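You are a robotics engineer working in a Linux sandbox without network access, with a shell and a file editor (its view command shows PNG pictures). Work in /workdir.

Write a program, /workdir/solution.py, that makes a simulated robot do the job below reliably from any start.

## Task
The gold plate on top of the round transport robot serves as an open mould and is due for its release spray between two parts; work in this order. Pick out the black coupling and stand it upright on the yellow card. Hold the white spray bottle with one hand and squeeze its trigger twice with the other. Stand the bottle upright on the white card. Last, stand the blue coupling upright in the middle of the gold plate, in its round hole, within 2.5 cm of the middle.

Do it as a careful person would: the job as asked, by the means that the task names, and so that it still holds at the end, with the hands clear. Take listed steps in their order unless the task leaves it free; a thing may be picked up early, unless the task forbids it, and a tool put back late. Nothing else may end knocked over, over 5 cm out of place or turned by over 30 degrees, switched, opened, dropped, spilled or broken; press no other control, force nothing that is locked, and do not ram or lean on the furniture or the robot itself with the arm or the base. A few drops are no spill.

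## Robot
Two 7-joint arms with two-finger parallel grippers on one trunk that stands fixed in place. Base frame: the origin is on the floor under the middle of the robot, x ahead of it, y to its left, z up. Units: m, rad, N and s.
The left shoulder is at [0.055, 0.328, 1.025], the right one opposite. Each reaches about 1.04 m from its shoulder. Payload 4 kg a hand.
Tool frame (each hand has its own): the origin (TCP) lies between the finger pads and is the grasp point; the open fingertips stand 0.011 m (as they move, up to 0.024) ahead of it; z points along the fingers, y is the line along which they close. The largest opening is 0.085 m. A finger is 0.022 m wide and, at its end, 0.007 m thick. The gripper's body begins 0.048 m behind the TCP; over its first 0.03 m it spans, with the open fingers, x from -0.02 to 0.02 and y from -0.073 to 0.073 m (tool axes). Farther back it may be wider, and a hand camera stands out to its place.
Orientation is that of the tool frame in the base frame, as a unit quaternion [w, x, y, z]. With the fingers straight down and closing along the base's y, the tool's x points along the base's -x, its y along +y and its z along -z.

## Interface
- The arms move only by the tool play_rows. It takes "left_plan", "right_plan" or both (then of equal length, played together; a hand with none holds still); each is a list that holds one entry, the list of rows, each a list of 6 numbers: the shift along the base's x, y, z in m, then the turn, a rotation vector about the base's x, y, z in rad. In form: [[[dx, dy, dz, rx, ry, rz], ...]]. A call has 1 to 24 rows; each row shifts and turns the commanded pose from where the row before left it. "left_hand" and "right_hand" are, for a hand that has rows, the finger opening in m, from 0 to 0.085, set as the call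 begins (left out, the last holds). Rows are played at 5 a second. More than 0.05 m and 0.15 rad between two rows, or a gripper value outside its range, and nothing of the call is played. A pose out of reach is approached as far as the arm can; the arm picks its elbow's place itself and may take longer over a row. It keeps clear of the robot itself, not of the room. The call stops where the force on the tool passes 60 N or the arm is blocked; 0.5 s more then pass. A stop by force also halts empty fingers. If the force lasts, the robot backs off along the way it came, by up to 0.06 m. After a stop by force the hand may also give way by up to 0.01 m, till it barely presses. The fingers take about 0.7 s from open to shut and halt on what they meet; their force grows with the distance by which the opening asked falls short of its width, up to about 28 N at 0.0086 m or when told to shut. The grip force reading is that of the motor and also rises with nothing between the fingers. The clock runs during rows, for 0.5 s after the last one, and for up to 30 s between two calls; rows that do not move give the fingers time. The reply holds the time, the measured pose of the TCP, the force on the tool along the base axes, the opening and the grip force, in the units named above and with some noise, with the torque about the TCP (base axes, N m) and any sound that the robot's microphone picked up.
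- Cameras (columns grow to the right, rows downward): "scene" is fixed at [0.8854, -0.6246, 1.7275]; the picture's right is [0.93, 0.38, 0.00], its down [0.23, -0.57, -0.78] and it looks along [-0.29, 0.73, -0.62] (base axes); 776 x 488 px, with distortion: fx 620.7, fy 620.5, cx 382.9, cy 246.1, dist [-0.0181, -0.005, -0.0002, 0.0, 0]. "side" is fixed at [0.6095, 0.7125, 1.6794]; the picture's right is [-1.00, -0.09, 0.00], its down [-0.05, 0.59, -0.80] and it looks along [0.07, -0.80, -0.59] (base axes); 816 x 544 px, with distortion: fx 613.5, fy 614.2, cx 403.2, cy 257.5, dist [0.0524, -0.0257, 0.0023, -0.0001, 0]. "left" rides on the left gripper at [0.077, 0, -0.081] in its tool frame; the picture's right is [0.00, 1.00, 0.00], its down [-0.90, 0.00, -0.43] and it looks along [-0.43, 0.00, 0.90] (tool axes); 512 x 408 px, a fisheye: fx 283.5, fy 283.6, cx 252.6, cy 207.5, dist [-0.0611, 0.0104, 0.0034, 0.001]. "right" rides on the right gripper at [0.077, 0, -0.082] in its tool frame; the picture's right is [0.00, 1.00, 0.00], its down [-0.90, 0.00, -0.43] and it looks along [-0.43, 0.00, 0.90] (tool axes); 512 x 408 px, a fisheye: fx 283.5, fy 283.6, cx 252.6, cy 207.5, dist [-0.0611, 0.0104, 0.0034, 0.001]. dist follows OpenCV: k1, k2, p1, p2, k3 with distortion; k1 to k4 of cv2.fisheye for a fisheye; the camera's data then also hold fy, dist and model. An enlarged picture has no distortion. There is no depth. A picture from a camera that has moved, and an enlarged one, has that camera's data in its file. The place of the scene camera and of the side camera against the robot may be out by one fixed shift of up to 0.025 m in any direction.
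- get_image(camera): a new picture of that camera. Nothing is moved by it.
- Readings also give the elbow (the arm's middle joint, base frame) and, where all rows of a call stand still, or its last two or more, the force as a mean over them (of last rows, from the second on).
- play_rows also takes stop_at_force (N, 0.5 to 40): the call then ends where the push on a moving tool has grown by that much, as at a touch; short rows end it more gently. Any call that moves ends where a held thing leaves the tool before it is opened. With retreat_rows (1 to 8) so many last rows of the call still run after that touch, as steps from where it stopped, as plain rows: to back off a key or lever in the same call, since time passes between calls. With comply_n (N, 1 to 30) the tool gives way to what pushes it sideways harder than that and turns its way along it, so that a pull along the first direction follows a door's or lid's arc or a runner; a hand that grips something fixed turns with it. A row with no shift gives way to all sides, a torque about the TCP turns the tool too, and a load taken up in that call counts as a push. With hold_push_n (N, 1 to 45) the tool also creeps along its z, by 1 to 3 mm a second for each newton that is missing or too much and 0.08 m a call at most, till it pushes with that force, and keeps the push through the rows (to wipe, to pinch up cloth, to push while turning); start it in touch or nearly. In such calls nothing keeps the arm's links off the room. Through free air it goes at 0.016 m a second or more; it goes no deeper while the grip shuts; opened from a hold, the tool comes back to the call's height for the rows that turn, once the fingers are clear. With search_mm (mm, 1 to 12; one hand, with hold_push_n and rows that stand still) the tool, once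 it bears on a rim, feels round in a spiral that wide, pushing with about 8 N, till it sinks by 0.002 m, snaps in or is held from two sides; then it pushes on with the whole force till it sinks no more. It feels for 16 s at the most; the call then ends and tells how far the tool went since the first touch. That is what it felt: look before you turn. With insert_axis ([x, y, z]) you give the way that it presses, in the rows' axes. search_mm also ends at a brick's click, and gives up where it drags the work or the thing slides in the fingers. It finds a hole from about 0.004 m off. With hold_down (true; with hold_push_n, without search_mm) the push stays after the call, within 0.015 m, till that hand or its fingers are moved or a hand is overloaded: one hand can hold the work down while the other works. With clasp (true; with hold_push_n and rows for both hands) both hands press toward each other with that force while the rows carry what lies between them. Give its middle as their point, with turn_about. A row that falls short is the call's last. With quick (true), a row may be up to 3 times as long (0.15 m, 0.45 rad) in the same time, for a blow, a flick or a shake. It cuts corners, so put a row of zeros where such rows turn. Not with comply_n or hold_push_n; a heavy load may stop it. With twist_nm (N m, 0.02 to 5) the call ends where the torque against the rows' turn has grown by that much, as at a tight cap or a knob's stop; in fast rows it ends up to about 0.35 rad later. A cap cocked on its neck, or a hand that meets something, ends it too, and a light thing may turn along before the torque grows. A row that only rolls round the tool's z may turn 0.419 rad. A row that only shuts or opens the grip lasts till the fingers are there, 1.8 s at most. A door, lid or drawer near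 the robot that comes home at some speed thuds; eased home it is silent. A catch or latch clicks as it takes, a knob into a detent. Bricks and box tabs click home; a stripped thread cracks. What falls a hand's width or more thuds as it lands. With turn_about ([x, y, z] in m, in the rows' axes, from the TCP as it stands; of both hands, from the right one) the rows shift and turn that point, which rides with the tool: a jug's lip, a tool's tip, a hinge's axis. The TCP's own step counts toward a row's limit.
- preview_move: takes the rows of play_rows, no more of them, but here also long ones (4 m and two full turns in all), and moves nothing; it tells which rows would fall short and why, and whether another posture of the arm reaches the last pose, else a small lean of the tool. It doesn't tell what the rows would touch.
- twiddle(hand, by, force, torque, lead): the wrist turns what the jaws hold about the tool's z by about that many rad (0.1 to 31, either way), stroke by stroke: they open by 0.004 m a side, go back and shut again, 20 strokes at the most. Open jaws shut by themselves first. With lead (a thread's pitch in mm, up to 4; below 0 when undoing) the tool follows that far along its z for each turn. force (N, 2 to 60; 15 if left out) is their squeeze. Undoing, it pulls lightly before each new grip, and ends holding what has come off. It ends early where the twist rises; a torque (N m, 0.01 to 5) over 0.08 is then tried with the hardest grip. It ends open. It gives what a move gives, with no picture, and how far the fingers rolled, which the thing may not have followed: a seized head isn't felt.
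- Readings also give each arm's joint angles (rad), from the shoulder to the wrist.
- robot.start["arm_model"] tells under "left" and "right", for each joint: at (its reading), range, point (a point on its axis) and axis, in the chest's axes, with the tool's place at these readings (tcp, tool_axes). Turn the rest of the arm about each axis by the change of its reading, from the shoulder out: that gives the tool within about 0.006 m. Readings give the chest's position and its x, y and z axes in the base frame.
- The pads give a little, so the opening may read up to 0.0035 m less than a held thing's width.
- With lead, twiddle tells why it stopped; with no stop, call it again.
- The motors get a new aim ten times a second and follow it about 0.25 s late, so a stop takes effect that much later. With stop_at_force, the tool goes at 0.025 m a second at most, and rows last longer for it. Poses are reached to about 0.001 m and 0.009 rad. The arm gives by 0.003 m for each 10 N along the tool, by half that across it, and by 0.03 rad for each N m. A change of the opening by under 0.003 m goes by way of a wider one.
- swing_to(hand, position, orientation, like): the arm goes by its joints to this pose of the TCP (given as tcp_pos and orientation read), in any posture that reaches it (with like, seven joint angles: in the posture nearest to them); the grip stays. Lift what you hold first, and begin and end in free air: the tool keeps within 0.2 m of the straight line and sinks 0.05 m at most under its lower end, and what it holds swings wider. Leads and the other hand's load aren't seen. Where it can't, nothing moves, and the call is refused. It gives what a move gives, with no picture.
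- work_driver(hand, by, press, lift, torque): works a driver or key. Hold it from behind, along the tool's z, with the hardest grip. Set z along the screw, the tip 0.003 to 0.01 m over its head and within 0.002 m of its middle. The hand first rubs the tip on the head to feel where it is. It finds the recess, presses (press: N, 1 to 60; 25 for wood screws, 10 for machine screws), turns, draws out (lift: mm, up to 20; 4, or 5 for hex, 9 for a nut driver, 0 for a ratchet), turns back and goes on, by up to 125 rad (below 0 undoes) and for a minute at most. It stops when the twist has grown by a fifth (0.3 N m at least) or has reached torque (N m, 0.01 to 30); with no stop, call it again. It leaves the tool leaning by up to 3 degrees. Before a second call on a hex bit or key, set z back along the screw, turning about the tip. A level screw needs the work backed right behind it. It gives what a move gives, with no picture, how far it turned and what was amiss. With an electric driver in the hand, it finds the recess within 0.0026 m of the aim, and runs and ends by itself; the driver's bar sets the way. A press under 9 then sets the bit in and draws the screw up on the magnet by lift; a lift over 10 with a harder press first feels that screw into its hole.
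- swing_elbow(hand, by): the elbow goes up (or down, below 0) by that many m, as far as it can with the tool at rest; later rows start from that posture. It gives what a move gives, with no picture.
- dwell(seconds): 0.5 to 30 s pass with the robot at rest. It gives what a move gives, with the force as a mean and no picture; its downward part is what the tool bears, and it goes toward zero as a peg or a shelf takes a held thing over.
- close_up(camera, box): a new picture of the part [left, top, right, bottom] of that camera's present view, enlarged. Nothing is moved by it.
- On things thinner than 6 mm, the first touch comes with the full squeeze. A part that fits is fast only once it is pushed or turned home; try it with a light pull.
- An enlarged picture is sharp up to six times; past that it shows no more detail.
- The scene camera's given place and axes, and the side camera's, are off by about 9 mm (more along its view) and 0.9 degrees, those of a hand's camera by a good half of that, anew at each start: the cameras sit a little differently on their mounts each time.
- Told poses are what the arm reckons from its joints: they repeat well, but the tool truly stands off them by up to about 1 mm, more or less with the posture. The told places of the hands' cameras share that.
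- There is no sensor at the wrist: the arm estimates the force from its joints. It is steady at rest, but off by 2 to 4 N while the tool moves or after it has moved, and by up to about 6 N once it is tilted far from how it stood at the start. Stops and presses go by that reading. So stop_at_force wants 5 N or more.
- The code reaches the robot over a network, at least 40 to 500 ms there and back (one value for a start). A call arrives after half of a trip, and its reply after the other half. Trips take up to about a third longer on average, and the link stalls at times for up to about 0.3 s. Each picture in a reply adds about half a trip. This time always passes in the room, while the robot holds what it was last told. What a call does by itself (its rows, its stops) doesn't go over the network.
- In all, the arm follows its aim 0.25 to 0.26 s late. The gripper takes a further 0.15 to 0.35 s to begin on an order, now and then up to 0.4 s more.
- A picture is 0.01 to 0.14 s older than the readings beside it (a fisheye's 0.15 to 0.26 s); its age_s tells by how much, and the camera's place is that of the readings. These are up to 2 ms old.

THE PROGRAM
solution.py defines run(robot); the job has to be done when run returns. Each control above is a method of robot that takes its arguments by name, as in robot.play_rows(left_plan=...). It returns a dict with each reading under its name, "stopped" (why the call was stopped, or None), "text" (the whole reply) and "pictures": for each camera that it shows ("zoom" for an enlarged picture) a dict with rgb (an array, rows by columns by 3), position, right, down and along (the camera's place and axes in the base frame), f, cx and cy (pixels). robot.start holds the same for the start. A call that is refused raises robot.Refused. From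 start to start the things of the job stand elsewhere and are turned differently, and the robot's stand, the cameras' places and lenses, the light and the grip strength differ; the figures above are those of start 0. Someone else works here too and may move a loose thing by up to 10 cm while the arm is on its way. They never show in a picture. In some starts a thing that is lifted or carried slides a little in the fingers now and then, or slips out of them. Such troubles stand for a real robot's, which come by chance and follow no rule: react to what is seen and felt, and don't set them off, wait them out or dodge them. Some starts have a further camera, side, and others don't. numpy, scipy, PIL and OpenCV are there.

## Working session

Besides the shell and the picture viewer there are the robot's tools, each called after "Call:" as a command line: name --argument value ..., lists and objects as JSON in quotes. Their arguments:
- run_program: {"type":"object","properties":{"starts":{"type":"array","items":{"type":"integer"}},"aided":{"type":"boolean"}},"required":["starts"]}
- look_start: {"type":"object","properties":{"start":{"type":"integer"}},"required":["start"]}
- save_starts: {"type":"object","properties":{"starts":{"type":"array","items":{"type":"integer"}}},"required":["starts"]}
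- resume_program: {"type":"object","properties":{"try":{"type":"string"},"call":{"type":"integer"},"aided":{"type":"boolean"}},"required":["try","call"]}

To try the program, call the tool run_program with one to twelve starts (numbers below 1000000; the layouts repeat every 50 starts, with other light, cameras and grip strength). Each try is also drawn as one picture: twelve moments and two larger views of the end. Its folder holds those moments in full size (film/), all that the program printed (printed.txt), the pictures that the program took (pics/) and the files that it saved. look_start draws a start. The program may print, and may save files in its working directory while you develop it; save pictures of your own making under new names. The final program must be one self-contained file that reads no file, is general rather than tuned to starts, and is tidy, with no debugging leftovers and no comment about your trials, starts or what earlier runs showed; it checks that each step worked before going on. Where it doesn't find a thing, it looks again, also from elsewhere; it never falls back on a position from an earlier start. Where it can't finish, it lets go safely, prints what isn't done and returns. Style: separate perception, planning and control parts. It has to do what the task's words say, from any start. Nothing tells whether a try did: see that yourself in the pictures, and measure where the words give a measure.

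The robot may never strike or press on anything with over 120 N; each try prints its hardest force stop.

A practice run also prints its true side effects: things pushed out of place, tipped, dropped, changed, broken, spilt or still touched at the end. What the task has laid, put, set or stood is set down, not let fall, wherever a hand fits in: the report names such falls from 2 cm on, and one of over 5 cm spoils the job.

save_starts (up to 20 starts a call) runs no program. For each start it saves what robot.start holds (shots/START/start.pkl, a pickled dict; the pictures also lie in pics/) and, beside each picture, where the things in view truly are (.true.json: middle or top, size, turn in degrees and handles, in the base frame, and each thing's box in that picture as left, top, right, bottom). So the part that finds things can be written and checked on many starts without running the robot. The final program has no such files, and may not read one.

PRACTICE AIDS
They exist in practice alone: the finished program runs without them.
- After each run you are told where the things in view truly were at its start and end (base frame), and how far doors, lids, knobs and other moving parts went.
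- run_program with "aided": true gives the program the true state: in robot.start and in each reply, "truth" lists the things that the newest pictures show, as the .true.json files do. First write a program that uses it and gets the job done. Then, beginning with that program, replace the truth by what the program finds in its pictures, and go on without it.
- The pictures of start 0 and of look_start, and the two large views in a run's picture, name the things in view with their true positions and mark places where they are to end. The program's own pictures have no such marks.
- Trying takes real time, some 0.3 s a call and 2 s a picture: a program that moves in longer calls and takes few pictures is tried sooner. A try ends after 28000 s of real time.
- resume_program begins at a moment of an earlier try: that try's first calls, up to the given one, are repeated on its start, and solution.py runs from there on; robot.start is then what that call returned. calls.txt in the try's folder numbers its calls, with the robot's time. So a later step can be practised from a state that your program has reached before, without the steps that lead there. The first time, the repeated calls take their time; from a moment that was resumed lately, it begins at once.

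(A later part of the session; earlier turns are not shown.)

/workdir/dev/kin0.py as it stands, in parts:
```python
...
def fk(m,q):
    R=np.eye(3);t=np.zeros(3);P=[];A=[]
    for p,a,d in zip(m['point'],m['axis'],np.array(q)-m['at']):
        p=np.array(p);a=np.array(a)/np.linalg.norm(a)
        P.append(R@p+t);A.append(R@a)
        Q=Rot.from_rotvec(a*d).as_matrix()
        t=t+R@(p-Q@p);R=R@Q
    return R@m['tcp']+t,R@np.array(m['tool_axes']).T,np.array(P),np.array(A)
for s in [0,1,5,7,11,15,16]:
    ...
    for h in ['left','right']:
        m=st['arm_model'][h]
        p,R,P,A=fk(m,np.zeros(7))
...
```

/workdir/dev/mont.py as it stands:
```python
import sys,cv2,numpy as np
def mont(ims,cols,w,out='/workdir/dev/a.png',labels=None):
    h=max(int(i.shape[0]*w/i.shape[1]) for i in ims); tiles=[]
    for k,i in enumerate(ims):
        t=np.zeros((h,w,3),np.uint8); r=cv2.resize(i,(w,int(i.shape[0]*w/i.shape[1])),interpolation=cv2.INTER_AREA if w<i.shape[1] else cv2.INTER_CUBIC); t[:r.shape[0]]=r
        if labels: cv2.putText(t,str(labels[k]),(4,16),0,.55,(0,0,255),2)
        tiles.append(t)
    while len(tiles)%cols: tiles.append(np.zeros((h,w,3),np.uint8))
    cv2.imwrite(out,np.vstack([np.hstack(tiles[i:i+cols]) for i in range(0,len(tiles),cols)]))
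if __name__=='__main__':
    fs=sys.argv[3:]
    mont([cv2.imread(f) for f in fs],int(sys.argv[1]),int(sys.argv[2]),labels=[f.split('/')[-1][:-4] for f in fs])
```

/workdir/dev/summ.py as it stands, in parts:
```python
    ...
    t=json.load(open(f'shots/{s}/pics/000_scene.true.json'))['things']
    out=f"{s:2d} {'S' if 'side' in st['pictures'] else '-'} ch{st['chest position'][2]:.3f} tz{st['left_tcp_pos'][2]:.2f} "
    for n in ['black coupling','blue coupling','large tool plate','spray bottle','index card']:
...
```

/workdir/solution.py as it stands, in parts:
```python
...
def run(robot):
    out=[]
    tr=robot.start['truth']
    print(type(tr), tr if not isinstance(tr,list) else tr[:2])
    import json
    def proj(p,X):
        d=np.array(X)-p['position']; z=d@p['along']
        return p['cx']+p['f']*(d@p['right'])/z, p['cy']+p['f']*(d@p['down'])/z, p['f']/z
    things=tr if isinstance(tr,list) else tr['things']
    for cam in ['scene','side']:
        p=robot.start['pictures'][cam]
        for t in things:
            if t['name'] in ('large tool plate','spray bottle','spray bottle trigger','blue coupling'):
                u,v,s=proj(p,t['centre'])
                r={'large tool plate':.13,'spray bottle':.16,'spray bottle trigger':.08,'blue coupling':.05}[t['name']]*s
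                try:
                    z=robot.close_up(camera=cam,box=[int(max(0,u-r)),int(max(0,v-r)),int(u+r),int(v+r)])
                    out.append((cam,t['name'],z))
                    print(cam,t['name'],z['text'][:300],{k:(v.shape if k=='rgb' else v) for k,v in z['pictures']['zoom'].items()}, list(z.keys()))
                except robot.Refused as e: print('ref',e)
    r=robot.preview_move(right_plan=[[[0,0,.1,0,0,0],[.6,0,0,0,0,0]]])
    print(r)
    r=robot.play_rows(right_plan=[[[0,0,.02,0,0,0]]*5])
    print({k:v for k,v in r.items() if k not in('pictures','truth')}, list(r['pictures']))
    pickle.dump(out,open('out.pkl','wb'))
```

```bash
cd /workdir; cat > dev/base0.py <<'E'
import pickle, numpy as np, cv2
from scipy.spatial.transform import Rotation as Rot
np.set_printoptions(precision=4,suppress=True,linewidth=200)
def unit(v): v=np.asarray(v,float); return v/np.linalg.norm(v)
def rotv(v): return Rot.from_rotvec(v).as_matrix()
def logr(R): return Rot.from_matrix(R).as_rotvec()
def tool_axes(az,dip,roll=0.):
    z=np.array([np.cos(az)*np.cos(dip),np.sin(az)*np.cos(dip),-np.sin(dip)])
    y=np.array([np.sin(az),-np.cos(az),0.])
    return np.column_stack([np.cross(y,z),y,z])@rotv([0,0,roll])
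class Kin:
    def __init__(s,m,chest):
        s.at=np.array(m['at']);s.P=np.array(m['point'])+chest;s.A=np.array([unit(a) for a in m['axis']])
        s.tcp=np.array(m['tcp'])+chest;s.R=np.array(m['tool_axes']).T;s.lo,s.hi=np.array(m['range']).T
    def fk(s,q):
        Q=Rot.from_rotvec(s.A*(q-s.at)[:,None]).as_matrix();R=np.eye(3);t=np.zeros(3);P=np.zeros((7,3));A=np.zeros((7,3))
        for i in range(7):
            P[i]=R@s.P[i]+t;A[i]=R@s.A[i];t=t+R@(s.P[i]-Q[i]@s.P[i]);R=R@Q[i]
        return R@s.tcp+t,R@s.R,P,A
    def ik(s,p,R,q=None):
        rest=np.array([0,.3,0,1.4,0,.3,0.]); q=rest.copy() if q is None else np.array(q,float)
        for it in range(80):
            x,Q,P,A=s.fk(q);e=np.r_[p-x,.3*logr(R@Q.T)]
            J=np.vstack([np.cross(A,x-P).T,.3*A.T]);Ji=J.T@np.linalg.inv(J@J.T+1e-3*np.eye(6))
            d=Ji@e
            if it<50: d+=.2*(np.eye(7)-np.linalg.pinv(J)@J)@((rest-q)*[.5,0,1,0,.2,0,.2])
            elif np.linalg.norm(e)<3e-4: break
            q=np.clip(q+d*min(1,.4/np.abs(d).max()),s.lo+.05,s.hi-.05)
        return q,np.linalg.norm(e)
class Bot:
    def __init__(s,robot):
        s.r=robot;s.last=robot.start;s.kin={h:Kin(robot.start['arm_model'][h],np.array(robot.start['chest position'])) for h in('left','right')} if 'arm_model' in robot.start else None
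        s.shots=[];s.truth={}
        s.upd(robot.start)
    def upd(s,r):
        if 'left_tcp_pos' in r: s.last=r
        for t in r.get('truth',[]): s.truth[t['name']]=t
        return r
    def pose(s,h):
        w,x,y,z=s.last[h+'_orientation'];return np.array(s.last[h+'_tcp_pos']),Rot.from_quat([x,y,z,w]).as_matrix()
    def rep(s,h,tag=''):
        l=s.last;print(tag,h,'t',l['time'],'stop',l['stopped'],l[h+'_tcp_pos'],'F',l[h+'_force'],'T',l[h+'_ft_torque'],'gap',l[h+'_finger_gap'],l[h+'_gripper_force'],'q',l[h+'_joint angles'])
    def swing(s,h,p,R):
        q,e=s.kin[h].ik(np.array(p),R);x,y,z,w=Rot.from_matrix(R).as_quat()
        s.upd(s.r.swing_to(hand=h,position=list(map(float,p)),orientation=[w,x,y,z],like=q.tolist()));print('like',q,e);s.rep(h,'swing')
    def move(s,h,p,R=None,gap=None,step=.03,turn=.1,**kw):
        p0,R0=s.pose(h);R=R0 if R is None else R;d=np.array(p)-p0;w=logr(R@R0.T)
        n=int(max(1,np.ceil(np.linalg.norm(d)/step),np.ceil(np.linalg.norm(w)/turn)))
        rows=[(np.r_[d,w]/n).tolist()]*n
        if gap is not None: kw[h+'_hand']=gap
        for i in range(0,n,24):
            s.upd(s.r.play_rows(**{h+'_plan':[rows[i:i+24]]},**kw))
            if s.last['stopped']: break
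        p1,R1=s.pose(h);s.rep(h,'move err %.4f %.3f'%(np.linalg.norm(p1-p),np.linalg.norm(logr(R@R1.T))))
    def grip(s,h,gap,n=1):
        s.upd(s.r.play_rows(**{h+'_plan':[[[0.]*6]*n],h+'_hand':gap}));s.rep(h,'grip')
    def shot(s,cam,tag,box=None):
        r=s.upd(s.r.get_image(camera=cam) if box is None else s.r.close_up(camera=cam,box=box))
        p=list(r['pictures'].values())[0]
        s.shots.append(dict(tag=tag,cam=cam,pic=p,pose={h:s.pose(h) for h in('left','right')},gap={h:s.last[h+'_finger_gap'] for h in('left','right')},truth=r.get('truth'),box=box));return p
    def save(s): pickle.dump(s.shots,open('shots.pkl','wb'))
def look_pose(cam,target,roll=0):
    d=np.array(target)-cam;az=np.arctan2(d[1],d[0]);dip=np.arctan2(-d[2],np.hypot(d[0],d[1]))
    R=tool_axes(az,dip-np.radians(15),roll);return np.array(cam)-R@[.077,0,-.081],R
E
cat dev/base0.py > solution.py; cat >> solution.py <<'E'
def run(robot):
    b=Bot(robot);D=np.radians
    try:
        b.swing('left',[.42,.33,1.42],tool_axes(D(-35),D(35)))
        b.swing('right',[.42,-.33,1.42],tool_axes(D(40),D(35)))
        for h in('left','right'):
            b.shot(h,'survey'); b.shot(h,'fingers',[80,230,430,408])
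        b.shot('scene','survey')
        c=np.array(b.truth['black coupling']['centre']);c[2]=1.07
        bl=np.array(b.truth['blue coupling']['centre']);bo=np.array(b.truth['spray bottle']['centre'])
        for az,dip,dist in[(-20,50,.3),(-20,80,.28),(-65,60,.28),(20,60,.28),(10,35,.3),(-30,30,.3),(-65,35,.3)]:
            cam=c-dist*tool_axes(D(az),D(dip))[:,2]
            b.move('left',*look_pose(cam,c));b.r.dwell(seconds=.5)
            b.shot('left','plate',[126,54,386,262])
        for az,dip,dist in[(0,25,.25),(-30,45,.22)]:
            cam=bl-dist*tool_axes(D(az),D(dip))[:,2]
            b.move('left',*look_pose(cam,bl));b.r.dwell(seconds=.5)
            b.shot('left','blue',[186,104,326,216])
        for g in(.085,.06,.03,0):
            b.grip('left',g);b.r.dwell(seconds=.5);b.shot('left','fingers',[80,230,430,408])
        b.move('left',[.42,.33,1.42],tool_axes(D(-35),D(35)))
        for az,dip,dist,z in[(3,15,.36,1.18),(3,15,.25,1.25),(45,15,.36,1.18),(93,15,.36,1.18),(93,15,.25,1.25),(60,45,.3,1.25),(3,55,.28,1.25),(-35,20,.3,1.22)]:
            t=np.r_[bo[:2],z];cam=t-dist*tool_axes(D(az),D(dip))[:,2]
            b.move('right',*look_pose(cam,t));b.r.dwell(seconds=.5)
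            b.shot('right','bottle',[86,30,426,300])
        b.shot('scene','end')
    finally: b.save()
E
```

```text
(no output)
```

Call:
run_program --starts '[8]' --aided true

```text
start 8: the program ran to its end; ended at 88 s after 72 calls; force stops 0; side effects: none; picture: runs/004_start8/film.png
truly, at the start (base frame, m): black coupling middle [0.703, 0.071, 1.075], turned -45.0 degrees; index card middle [0.424, 0.117, 1.041], turned 76.0 degrees; spray bottle middle [0.672, -0.237, 1.175], turned 93.0 degrees; spray bottle trigger middle [0.674, -0.274, 1.265], turned to -0.0 degrees (shut 0.0, open 20.0); index card middle [0.567, -0.112, 1.041], turned -93.0 degrees; blue coupling middle [0.653, 0.291, 1.067], turned 120.0 degrees; large tool plate middle [0.699, 0.079, 1.07], turned -65.0 degrees
truly, at the end (base frame, m): black coupling middle [0.703, 0.071, 1.075], turned -45.0 degrees; index card middle [0.424, 0.117, 1.041], turned 76.0 degrees; spray bottle middle [0.672, -0.237, 1.175], turned 93.0 degrees; spray bottle trigger middle [0.674, -0.274, 1.265], turned to -0.0 degrees (shut 0.0, open 20.0); index card middle [0.567, -0.112, 1.041], turned -93.0 degrees; blue coupling middle [0.653, 0.291, 1.067], turned 120.0 degrees; large tool plate middle [0.699, 0.079, 1.07], turned -65.0 degrees
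truly, parts that move: spray bottle trigger turns from 0 (shut) to 20 (open) degrees: -0 at the start, -0 to -0 on the way, -0 at the end; transport robot power switch turns from 0 (shut) to 90 (open) degrees: 90 at the start, 90 to 90 on the way, 90 at the end; transport robot stop button slides from 0 (shut) to 8 (open) mm: 0 at the start, 0 to 0 on the way, 0 at the end
-1.206, 1.044, -1.897, 2.534, 2.485, 0.991, -1.717]
move err 0.0005 0.007 left t 47.4 stop None [0.5459, 0.3526, 1.1152] F [1.9, -1.5, -1.7] T [-0.13, 0.14, 0.19] gap 0.085 0.1 q [-1.484, 1.052, -1.981, 2.042, 1.169, 0.628, -0.29]
grip left t 49.3 stop None [0.5461, 0.3531, 1.1152] F [1.4, -1.4, -1.2] T [-0.1, 0.12, 0.19] gap 0.085 0.1 q [-1.484, 1.049, -1.981, 2.042, 1.173, 0.627, -0.293]
grip left t 51.8 stop None [0.5461, 0.3531, 1.1152] F [1.5, -1.6, -1.3] T [-0.08, 0.12, 0.23] gap 0.0605 0.0 q [-1.484, 1.049, -1.981, 2.042, 1.173, 0.627, -0.293]
grip left t 54.3 stop None [0.5461, 0.353, 1.1152] F [1.1, -1.4, -1.4] T [-0.09, 0.04, 0.26] gap 0.0304 0.0 q [-1.484, 1.049, -1.981, 2.042, 1.173, 0.627, -0.293]
grip left t 56.6 stop None [0.5461, 0.353, 1.1152] F [1.2, -1.5, -1.3] T [-0.09, 0.07, 0.25] gap 0.0 24.6 q [-1.484, 1.049, -1.981, 2.042, 1.173, 0.627, -0.293]
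move err 0.0007 0.004 left t 61.0 stop None [0.4195, 0.3303, 1.4204] F [0.4, -0.1, -2.5] T [-0.21, 0.08, 0.1] gap 0.0 24.6 q [-1.517, 0.693, -2.539, 1.187, 0.639, 1.496, -0.019]
move err 0.0372 0.143 right t 63.7 stop None [0.4081, -0.2631, 1.2313] F [1.2, 0.7, -2.6] T [0.1, -0.26, -0.1] gap 0.085 0.1 q [-0.559, -0.707, -0.225, 2.529, -1.939, 0.585, 1.922]
move err 0.0005 0.009 right t 66.2 stop None [0.512, -0.2458, 1.2378] F [0.9, 0.4, -2.2] T [0.08, -0.33, -0.12] gap 0.085 0.0 q [-1.229, -0.635, -0.923, 2.442, -2.552, 0.78, 2.147]
move err 0.0012 0.010 right t 69.5 stop None [0.4823, -0.425, 1.1962] F [1.9, 3.1, 0.3] T [-0.01, 0.11, -0.23] gap 0.085 0.1 q [-1.367, 0.421, -0.492, 1.967, -1.34, 1.532, 2.335]
move err 0.0485 0.190 right t 73.4 stop None [0.6406, -0.4861, 1.1959] F [0.3, 3.6, 3.3] T [-0.55, 0.02, 0.04] gap 0.085 0.0 q [-0.77, 1.297, -0.915, 0.188, -0.763, 2.049, 1.398]
move err 0.0962 0.170 right t 75.9 stop None [0.6444, -0.4781, 1.1999] F [1.3, 2.3, 3.5] T [-0.64, 0.08, 0.07] gap 0.085 0.1 q [-0.726, 1.328, -1.19, 0.103, -0.51, 2.068, 1.342]
move err 0.0004 0.003 right t 79.3 stop None [0.5818, -0.3929, 1.3548] F [1.3, 2.2, -0.6] T [-0.07, 0.08, -0.16] gap 0.085 0.0 q [-1.033, 0.646, -1.164, 0.71, -0.339, 1.621, 1.059]
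move err 0.0013 0.007 right t 83.2 stop None [0.5249, -0.2454, 1.3675] F [1.3, -1.4, -2.7] T [0.22, -0.11, 0.09] gap 0.085 0.1 q [-1.607, -0.494, -0.862, 1.269, -0.904, 1.4, 0.49]
move err 0.0004 0.001 right t 86.7 stop None [0.5018, -0.1174, 1.2391] F [1.4, -2.0, -1.9] T [0.07, -0.2, 0.14] gap 0.085 0.1 q [-1.592, -1.587, -0.62, 1.672, -0.963, 1.096, -0.281]
```

```bash
cd /workdir; cut -c1-200 runs/004_start8/printed.txt | head -16; cd runs/004_start8; ls pics | grep png | tr '\n' ' '; python3 ../../dev/mont.py 3 600 pics/00[1-5]_*.png pics/02[7]*.png
```

```text
like [-0.2905 -0.1703  0.3336  1.2074 -0.8347  1.6422  0.9745] 6.518145149669709e-10
swing left t 6.0 stop None [0.4205, 0.3301, 1.4202] F [0.1, -0.6, -0.5] T [-0.07, 0.21, 0.26] gap 0.085 0.1 q [-0.236, -0.171, 0.37, 1.204, -0.82, 1.635, 0.967]
like [-0.3799 -0.1146  0.3191  1.1669 -0.9226  1.7422  1.0632] 1.6291067885949846e-10
swing right t 12.6 stop None [0.4201, -0.3299, 1.4201] F [1.1, 0.4, -3.1] T [0.15, -0.14, -0.04] gap 0.085 0.1 q [-0.346, -0.119, 0.344, 1.173, -0.916, 1.733, 1.061]
move err 0.0009 0.007 left t 16.2 stop None [0.5418, 0.1296, 1.19] F [0.5, -2.6, -0.2] T [0.15, 0.1, 0.38] gap 0.085 0.1 q [-0.511, -0.103, -0.836, 1.88, -0.173, 0.375, 0.11]
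move err 0.0005 0.005 left t 19.4 stop None [0.6243, 0.1, 1.2398] F [-0.5, -1.6, 0.3] T [0.1, 0.01, 0.19] gap 0.085 0.1 q [0.133, 0.52, -0.661, 0.712, 0.44, 1.553, -0.218]
move err 0.0004 0.003 left t 23.0 stop None [0.6449, 0.1954, 1.2011] F [1.2, -1.2, -1.0] T [0.0, 0.19, 0.07] gap 0.085 0.0 q [-0.634, 0.654, -1.133, 1.049, -0.003, 1.223, 0.904]
move err 0.0013 0.004 left t 27.8 stop None [0.5752, 0.0247, 1.2008] F [0.9, -1.3, -0.7] T [0.26, 0.26, 0.19] gap 0.085 0.1 q [0.775, 0.442, -0.194, 1.094, 0.845, 1.407, -1.344]
move err 0.0019 0.005 left t 30.5 stop None [0.5084, 0.0362, 1.1427] F [0.0, -2.7, 1.2] T [0.06, 0.35, 0.43] gap 0.085 0.1 q [1.014, 0.298, -0.143, 1.881, 1.445, 1.199, -2.107]
move err 0.0009 0.001 left t 36.2 stop None [0.529, 0.1724, 1.1243] F [0.0, -2.7, -1.6] T [-0.02, 0.04, 0.51] gap 0.085 0.1 q [-1.059, 0.869, -1.873, 2.398, 2.409, 0.773, -1.778]
move err 0.0010 0.008 left t 39.9 stop None [0.6208, 0.2489, 1.1413] F [1.6, 0.4, -1.6] T [-0.18, 0.21, 0.01] gap 0.085 0.2 q [-1.012, 0.745, -1.1, 1.553, 2.475, -0.89, -1.461]
move err 0.0414 0.329 left t 44.0 stop None [0.5285, 0.2783, 1.0994] F [-1.0, -2.7, -3.3] T [-0.09, -0.22, 0.51] gap 0.085 0.2 q [-1.206, 1.044, -1.897, 2.534, 2.485, 0.991, -1.717]
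move err 0.0005 0.007 left t 47.4 stop None [0.5459, 0.3526, 1.1152] F [1.9, -1.5, -1.7] T [-0.13, 0.14, 0.19] gap 0.085 0.1 q [-1.484, 1.052, -1.981, 2.042, 1.169, 0.628, -0.29]
grip left t 49.3 stop None [0.5461, 0.3531, 1.1152] F [1.4, -1.4, -1.2] T [-0.1, 0.12, 0.19] gap 0.085 0.1 q [-1.484, 1.049, -1.981, 2.042, 1.173, 0.627, -0.293]
grip left t 51.8 stop None [0.5461, 0.3531, 1.1152] F [1.5, -1.6, -1.3] T [-0.08, 0.12, 0.23] gap 0.0605 0.0 q [-1.484, 1.049, -1.981, 2.042, 1.173, 0.627, -0.293]
grip left t 54.3 stop None [0.5461, 0.353, 1.1152] F [1.1, -1.4, -1.4] T [-0.09, 0.04, 0.26] gap 0.0304 0.0 q [-1.484, 1.049, -1.981, 2.042, 1.173, 0.627, -0.293]
000_left.png 000_right.png 000_scene.png 000_side.png 005_left.png 006_zoom.png 007_right.png 008_zoom.png 009_scene.png 012_zoom.png 016_zoom.png 019_zoom.png 023_zoom.png 026_zoom.png 030_zoom.png 033_zoom.png 037_zoom.png 040_zoom.png 044_zoom.png 047_zoom.png 051_zoom.png 054_zoom.png 059_zoom.png 063_zoom.png 066_zoom.png 070_zoom.png 073_zoom.png 077_zoom.png 080_zoom.png 084_zoom.png 085_scene.png [ WARN:0@0.015] global loadsave.cpp:275 findDecoder imread_('pics/02[7]*.png'): can't open/read file: check file path/integrity
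Traceback (most recent call last):
  File "/workdir/runs/004_start8/../../dev/mont.py", line 12, in <module>
    mont([cv2.imread(f) for f in fs],int(sys.argv[1]),int(sys.argv[2]),labels=[f.split('/')[-1][:-4] for f in fs])
    ~~~~^^^^^^^^^^^^^^^^^^^^^^^^^^^^^^^^^^^^^^^^^^^^^^^^^^^^^^^^^^^^^^^^^^^^^^^^^^^^^^^^^^^^^^^^^^^^^^^^^^^^^^^^^^
  File "/workdir/runs/004_start8/../../dev/mont.py", line 3, in mont
    h=max(int(i.shape[0]*w/i.shape[1]) for i in ims); tiles=[]
  File "/workdir/runs/004_start8/../../dev/mont.py", line 3, in <genexpr>
    h=max(int(i.shape[0]*w/i.shape[1]) for i in ims); tiles=[]
              ^^^^^^^
AttributeError: 'NoneType' object has no attribute 'shape'
```

View /workdir/dev/a.png

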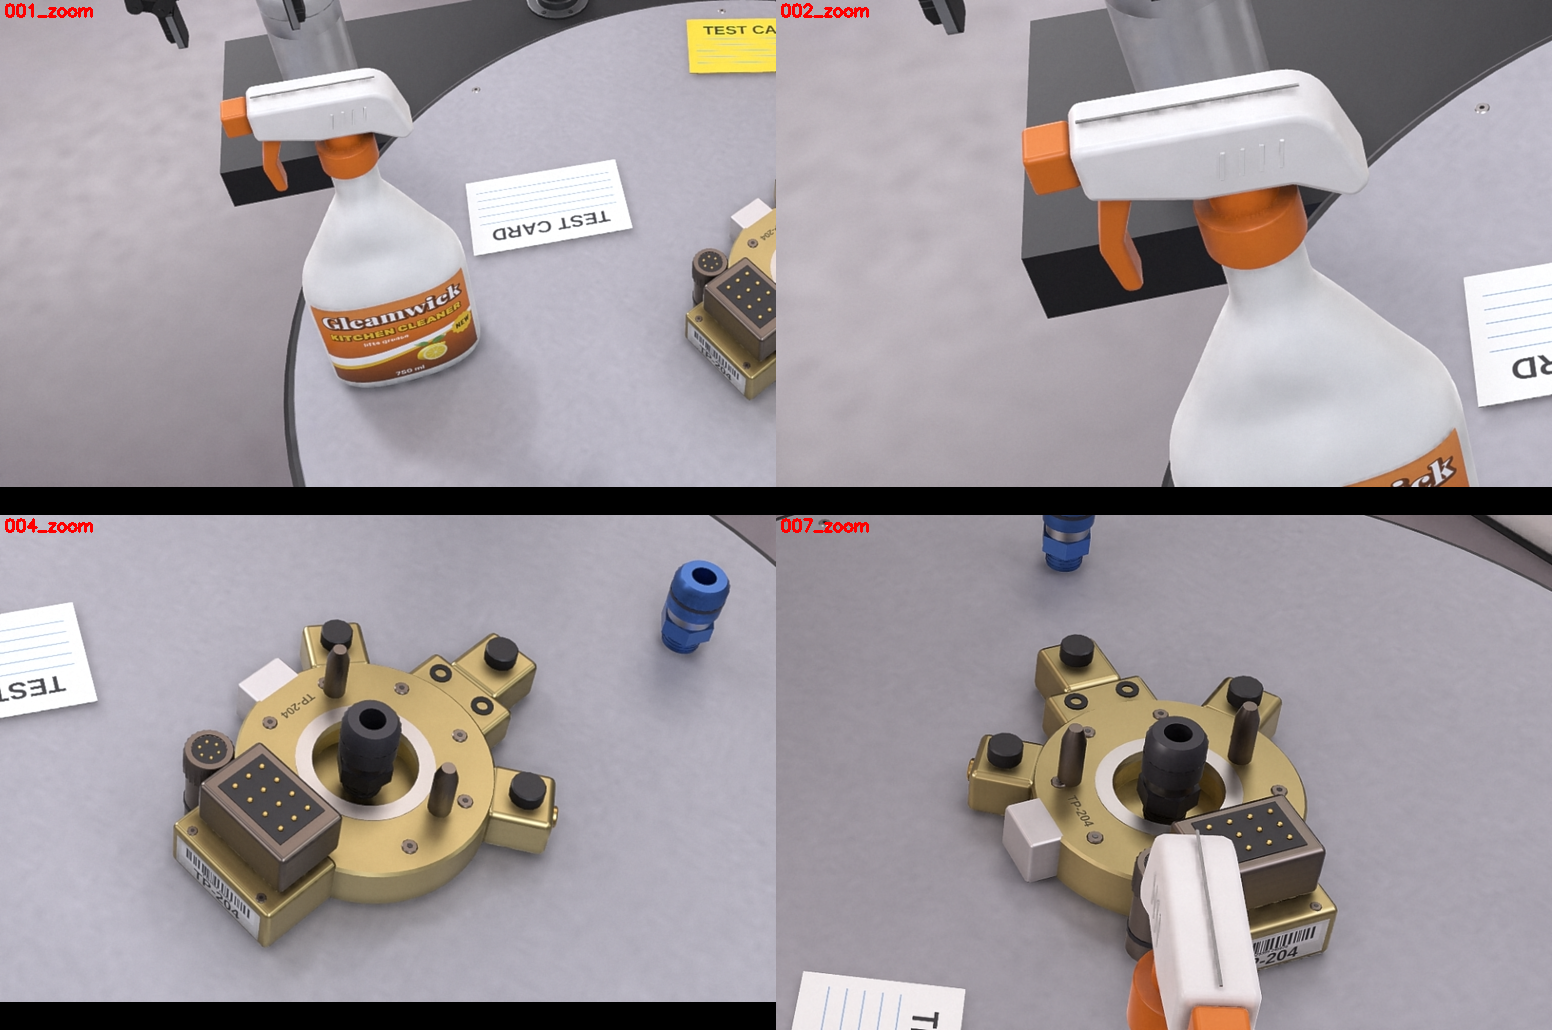

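```bash
cd /workdir/runs/004_start8; python3 ../../dev/mont.py 4 480 pics/00[5-8]_*.png pics/0{40,44,47,51}_zoom.png pics/0{12,16,19,33}_zoom.png pics/0{54,59,70,073}_zoom.png 2>/dev/null || python3 ../../dev/mont.py 4 480 pics/00[5-8]_*.png pics/0{40,44,47,51}_zoom.png pics/0{12,16,19,33}_zoom.png pics/0{54,59,70,73}_zoom.png
```

```text
(no output)
```

View /workdir/dev/a.png

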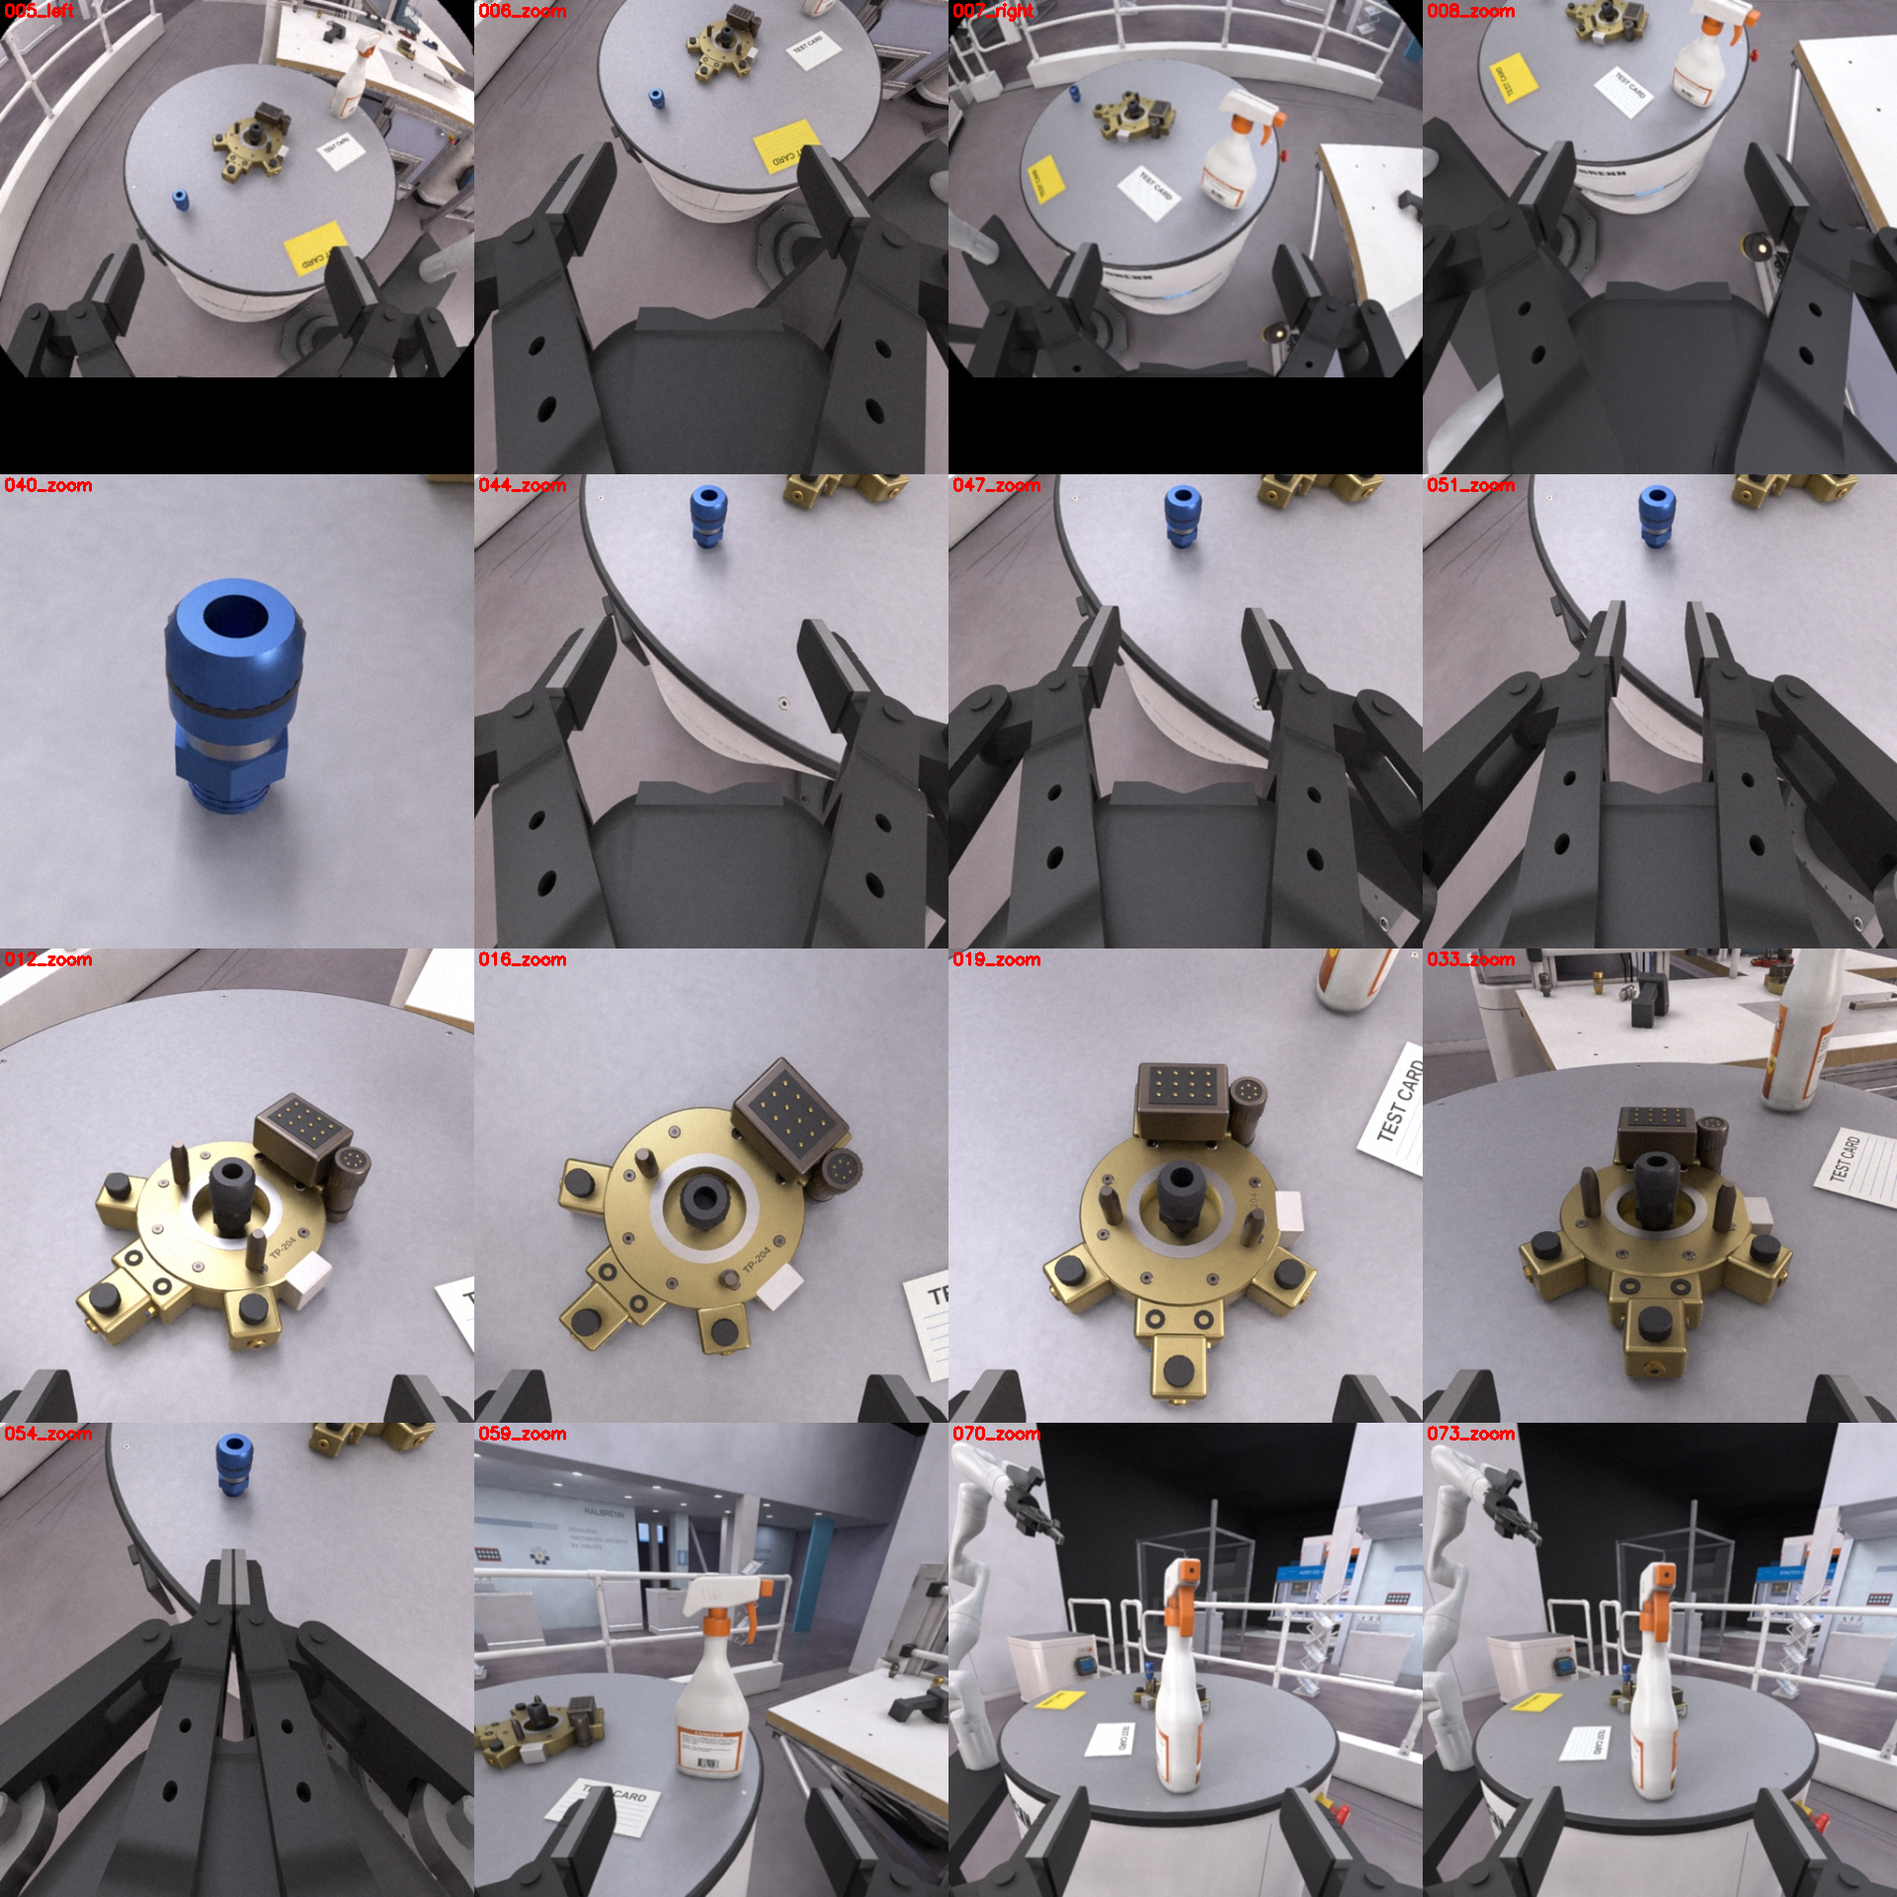

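```bash
cd /workdir; cat > dev/ba.py <<'E'
import pickle,sys,numpy as np,cv2
from scipy.spatial.transform import Rotation as Rot
from scipy.optimize import least_squares
np.set_printoptions(precision=4,suppress=True,linewidth=200)
def camof(p,off):
    R=np.column_stack([p['right'],p['down'],p['along']]);U,_,V=np.linalg.svd(R);R=U@V
    return R
def true_cam(s,off):
    # off: translation and rotation in tool axes
    p=s['pic'];R=camof(p,off);T=s['pose'][s['cam']][1]
    return p['position']+T@off[:3],T@Rot.from_rotvec(off[3:]).as_matrix()@T.T@R
def rays(s,uv,off):
    p=s['pic'];c,R=true_cam(s,off);d=np.c_[(uv-[p['cx'],p['cy']])/p['f'],np.ones(len(uv))]@R.T
    return c,d/np.linalg.norm(d,axis=1)[:,None]
def calibrate(S):
    sift=cv2.SIFT_create(1500,contrastThreshold=.02,enable_precise_upscale=True);F=[]
    for s in S:
        k,d=sift.detectAndCompute(cv2.cvtColor(s['pic']['rgb'],cv2.COLOR_RGB2GRAY),None);F.append((np.array([x.pt for x in k]),d))
    M=[]
    def res1(i,j,a,b,off):
        c1,d1=rays(S[i],a,off);c2,d2=rays(S[j],b,off);n=np.cross(d1,d2);nn=np.linalg.norm(n,axis=1);n/=nn[:,None]
        t1=np.einsum('ij,ij->i',np.cross(c2-c1,d2),n)/nn;t2=np.einsum('ij,ij->i',np.cross(c2-c1,d1),n)/nn
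        return (n@(c2-c1))/np.maximum(np.abs(t1)+np.abs(t2),.05),t1,t2
    for i in range(len(S)):
        for j in range(i):
            if np.linalg.norm(S[i]['pic']['position']-S[j]['pic']['position'])<.04: continue
            m=[a for a,b in cv2.BFMatcher().knnMatch(F[i][1],F[j][1],k=2) if a.distance<.75*b.distance]
            if len(m)<5: continue
            a=F[i][0][[x.queryIdx for x in m]];b=F[j][0][[x.trainIdx for x in m]]
            r,t1,t2=res1(i,j,a,b,np.zeros(6));ok=(abs(r)<.025)&(t1>.15)&(t2>.15)
            if ok.sum()>4: M.append((i,j,a[ok],b[ok]))
    f=lambda off:np.concatenate([res1(*m,off)[0] for m in M])
    x=np.zeros(6)
    for sc in(.005,.002,.0007): r=least_squares(f,x,loss='cauchy',f_scale=sc,x_scale=.01);x=r.x
    print('n',len(r.fun),'pairs',len(M),'med',np.median(abs(r.fun)),'before',np.median(abs(f(np.zeros(6)))),'off mm',x[:3]*1e3,'deg',np.degrees(x[3:]))
    return x
if __name__=='__main__':
    A=pickle.load(open(sys.argv[1],'rb'));out={}
    for s in A[:4]+A[5:7]:
        p=s['pic'];t,T=s['pose'][s['cam']];print(s['tag'],s['box'],p['rgb'].shape,p['f'],p['cx'],p['cy'],T.T@(p['position']-t),T.T@p['along'],T.T@p['right'])
    for h in('left','right'):
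        out[h]=calibrate([s for s in A if s['cam']==h and s['box'] is not None and s['tag']!='fingers'])
    pickle.dump(out,open(sys.argv[1].replace('shots','off'),'wb'))
E
python3 dev/ba.py runs/004_start8/shots.pkl
```

```text
survey None (408, 512, 3) 283.5 252.6 207.5 [ 0.0767 -0.0008 -0.0825] [-0.4303  0.0006  0.9026] [-0.0004  1.     -0.0008]
fingers [80, 230, 430, 408] (512, 512, 3) 259.3 250.3 97.8 [ 0.0767 -0.0009 -0.0825] [-0.4303  0.0006  0.9026] [-0.0004  1.     -0.0008]
survey None (408, 512, 3) 283.5 252.6 207.5 [ 0.0766  0.0011 -0.0812] [-0.431  -0.0019  0.9024] [-0.0013  1.      0.0013]
fingers [80, 230, 430, 408] (512, 512, 3) 259.3 250.3 97.8 [ 0.0766  0.0009 -0.0812] [-0.4309 -0.0018  0.9025] [-0.0012  1.      0.0013]
plate [126, 54, 386, 262] (512, 512, 3) 442.0 247.6 360.4 [ 0.0774 -0.0011 -0.0823] [-0.4305  0.0004  0.9025] [-0.002   1.     -0.0014]
plate [126, 54, 386, 262] (512, 512, 3) 442.0 247.6 360.4 [ 0.0766 -0.0006 -0.0823] [-0.4295 -0.0028  0.9031] [-0.0016  1.0001  0.0024]
n 324 pairs 18 med 0.0022363973328624136 before 0.004245534375976376 off mm [ 0.7783 -2.7738 -5.8255] deg [-0.0462 -0.2662 -0.9732]
n 658 pairs 22 med 0.0006955826202289558 before 0.0024867926435430936 off mm [ 4.1399 -3.0348  2.1398] deg [ 0.0499 -0.4518 -0.6835]
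```

```bash
cd /workdir; cat dev/base0.py > solution.py; cat >> solution.py <<'E'
def run(robot):
    b=Bot(robot);D=np.radians
    try:
        b.swing('left',[.40,.33,1.42],tool_axes(D(-35),D(35)))
        b.swing('right',[.40,-.33,1.42],tool_axes(D(40),D(35)))
        for h in('left','right'):
            b.shot(h,'survey'); b.shot(h,'fingers',[106,225,406,408])
        b.shot('scene','survey')
        cards=[t for t in robot.start['truth'] if t['name']=='index card']
        c=np.array(cards[0]['centre'])
        for h,s in(('left',-1),('right',1)):
            p0,R0=b.pose(h)
            for az,dip,dist,roll in[(35,75,.33,0),(35,75,.33,60),(35,75,.33,-60),(10,55,.36,0),(60,55,.36,0),(35,80,.22,0)]:
                cam=c-dist*tool_axes(D(az*s),D(dip))[:,2]
                p,R=look_pose(cam,c);Q=rotv(unit(c-cam)*D(roll));b.move(h,cam+Q@(p-cam),Q@R);b.r.dwell(seconds=.5)
                b.shot(h,'card',[126,54,386,262])
            b.shot(h,'fingers',[106,225,406,408])
            b.grip(h,0);b.shot(h,'fingers',[106,225,406,408]);b.grip(h,.085)
            b.move(h,p0,R0)
        bo=np.array(b.truth['spray bottle']['centre'])
        for az,dip,dist,z in[(10,20,.3,1.2),(10,15,.2,1.27),(50,20,.3,1.2),(30,50,.25,1.27)]:
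            t=np.r_[bo[:2],z];cam=t-dist*tool_axes(D(az),D(dip))[:,2]
            b.move('right',*look_pose(cam,t));b.r.dwell(seconds=.5)
            b.shot('right','bottle',[106,20,406,300])
    finally: b.save()
E
```

```text
(no output)
```

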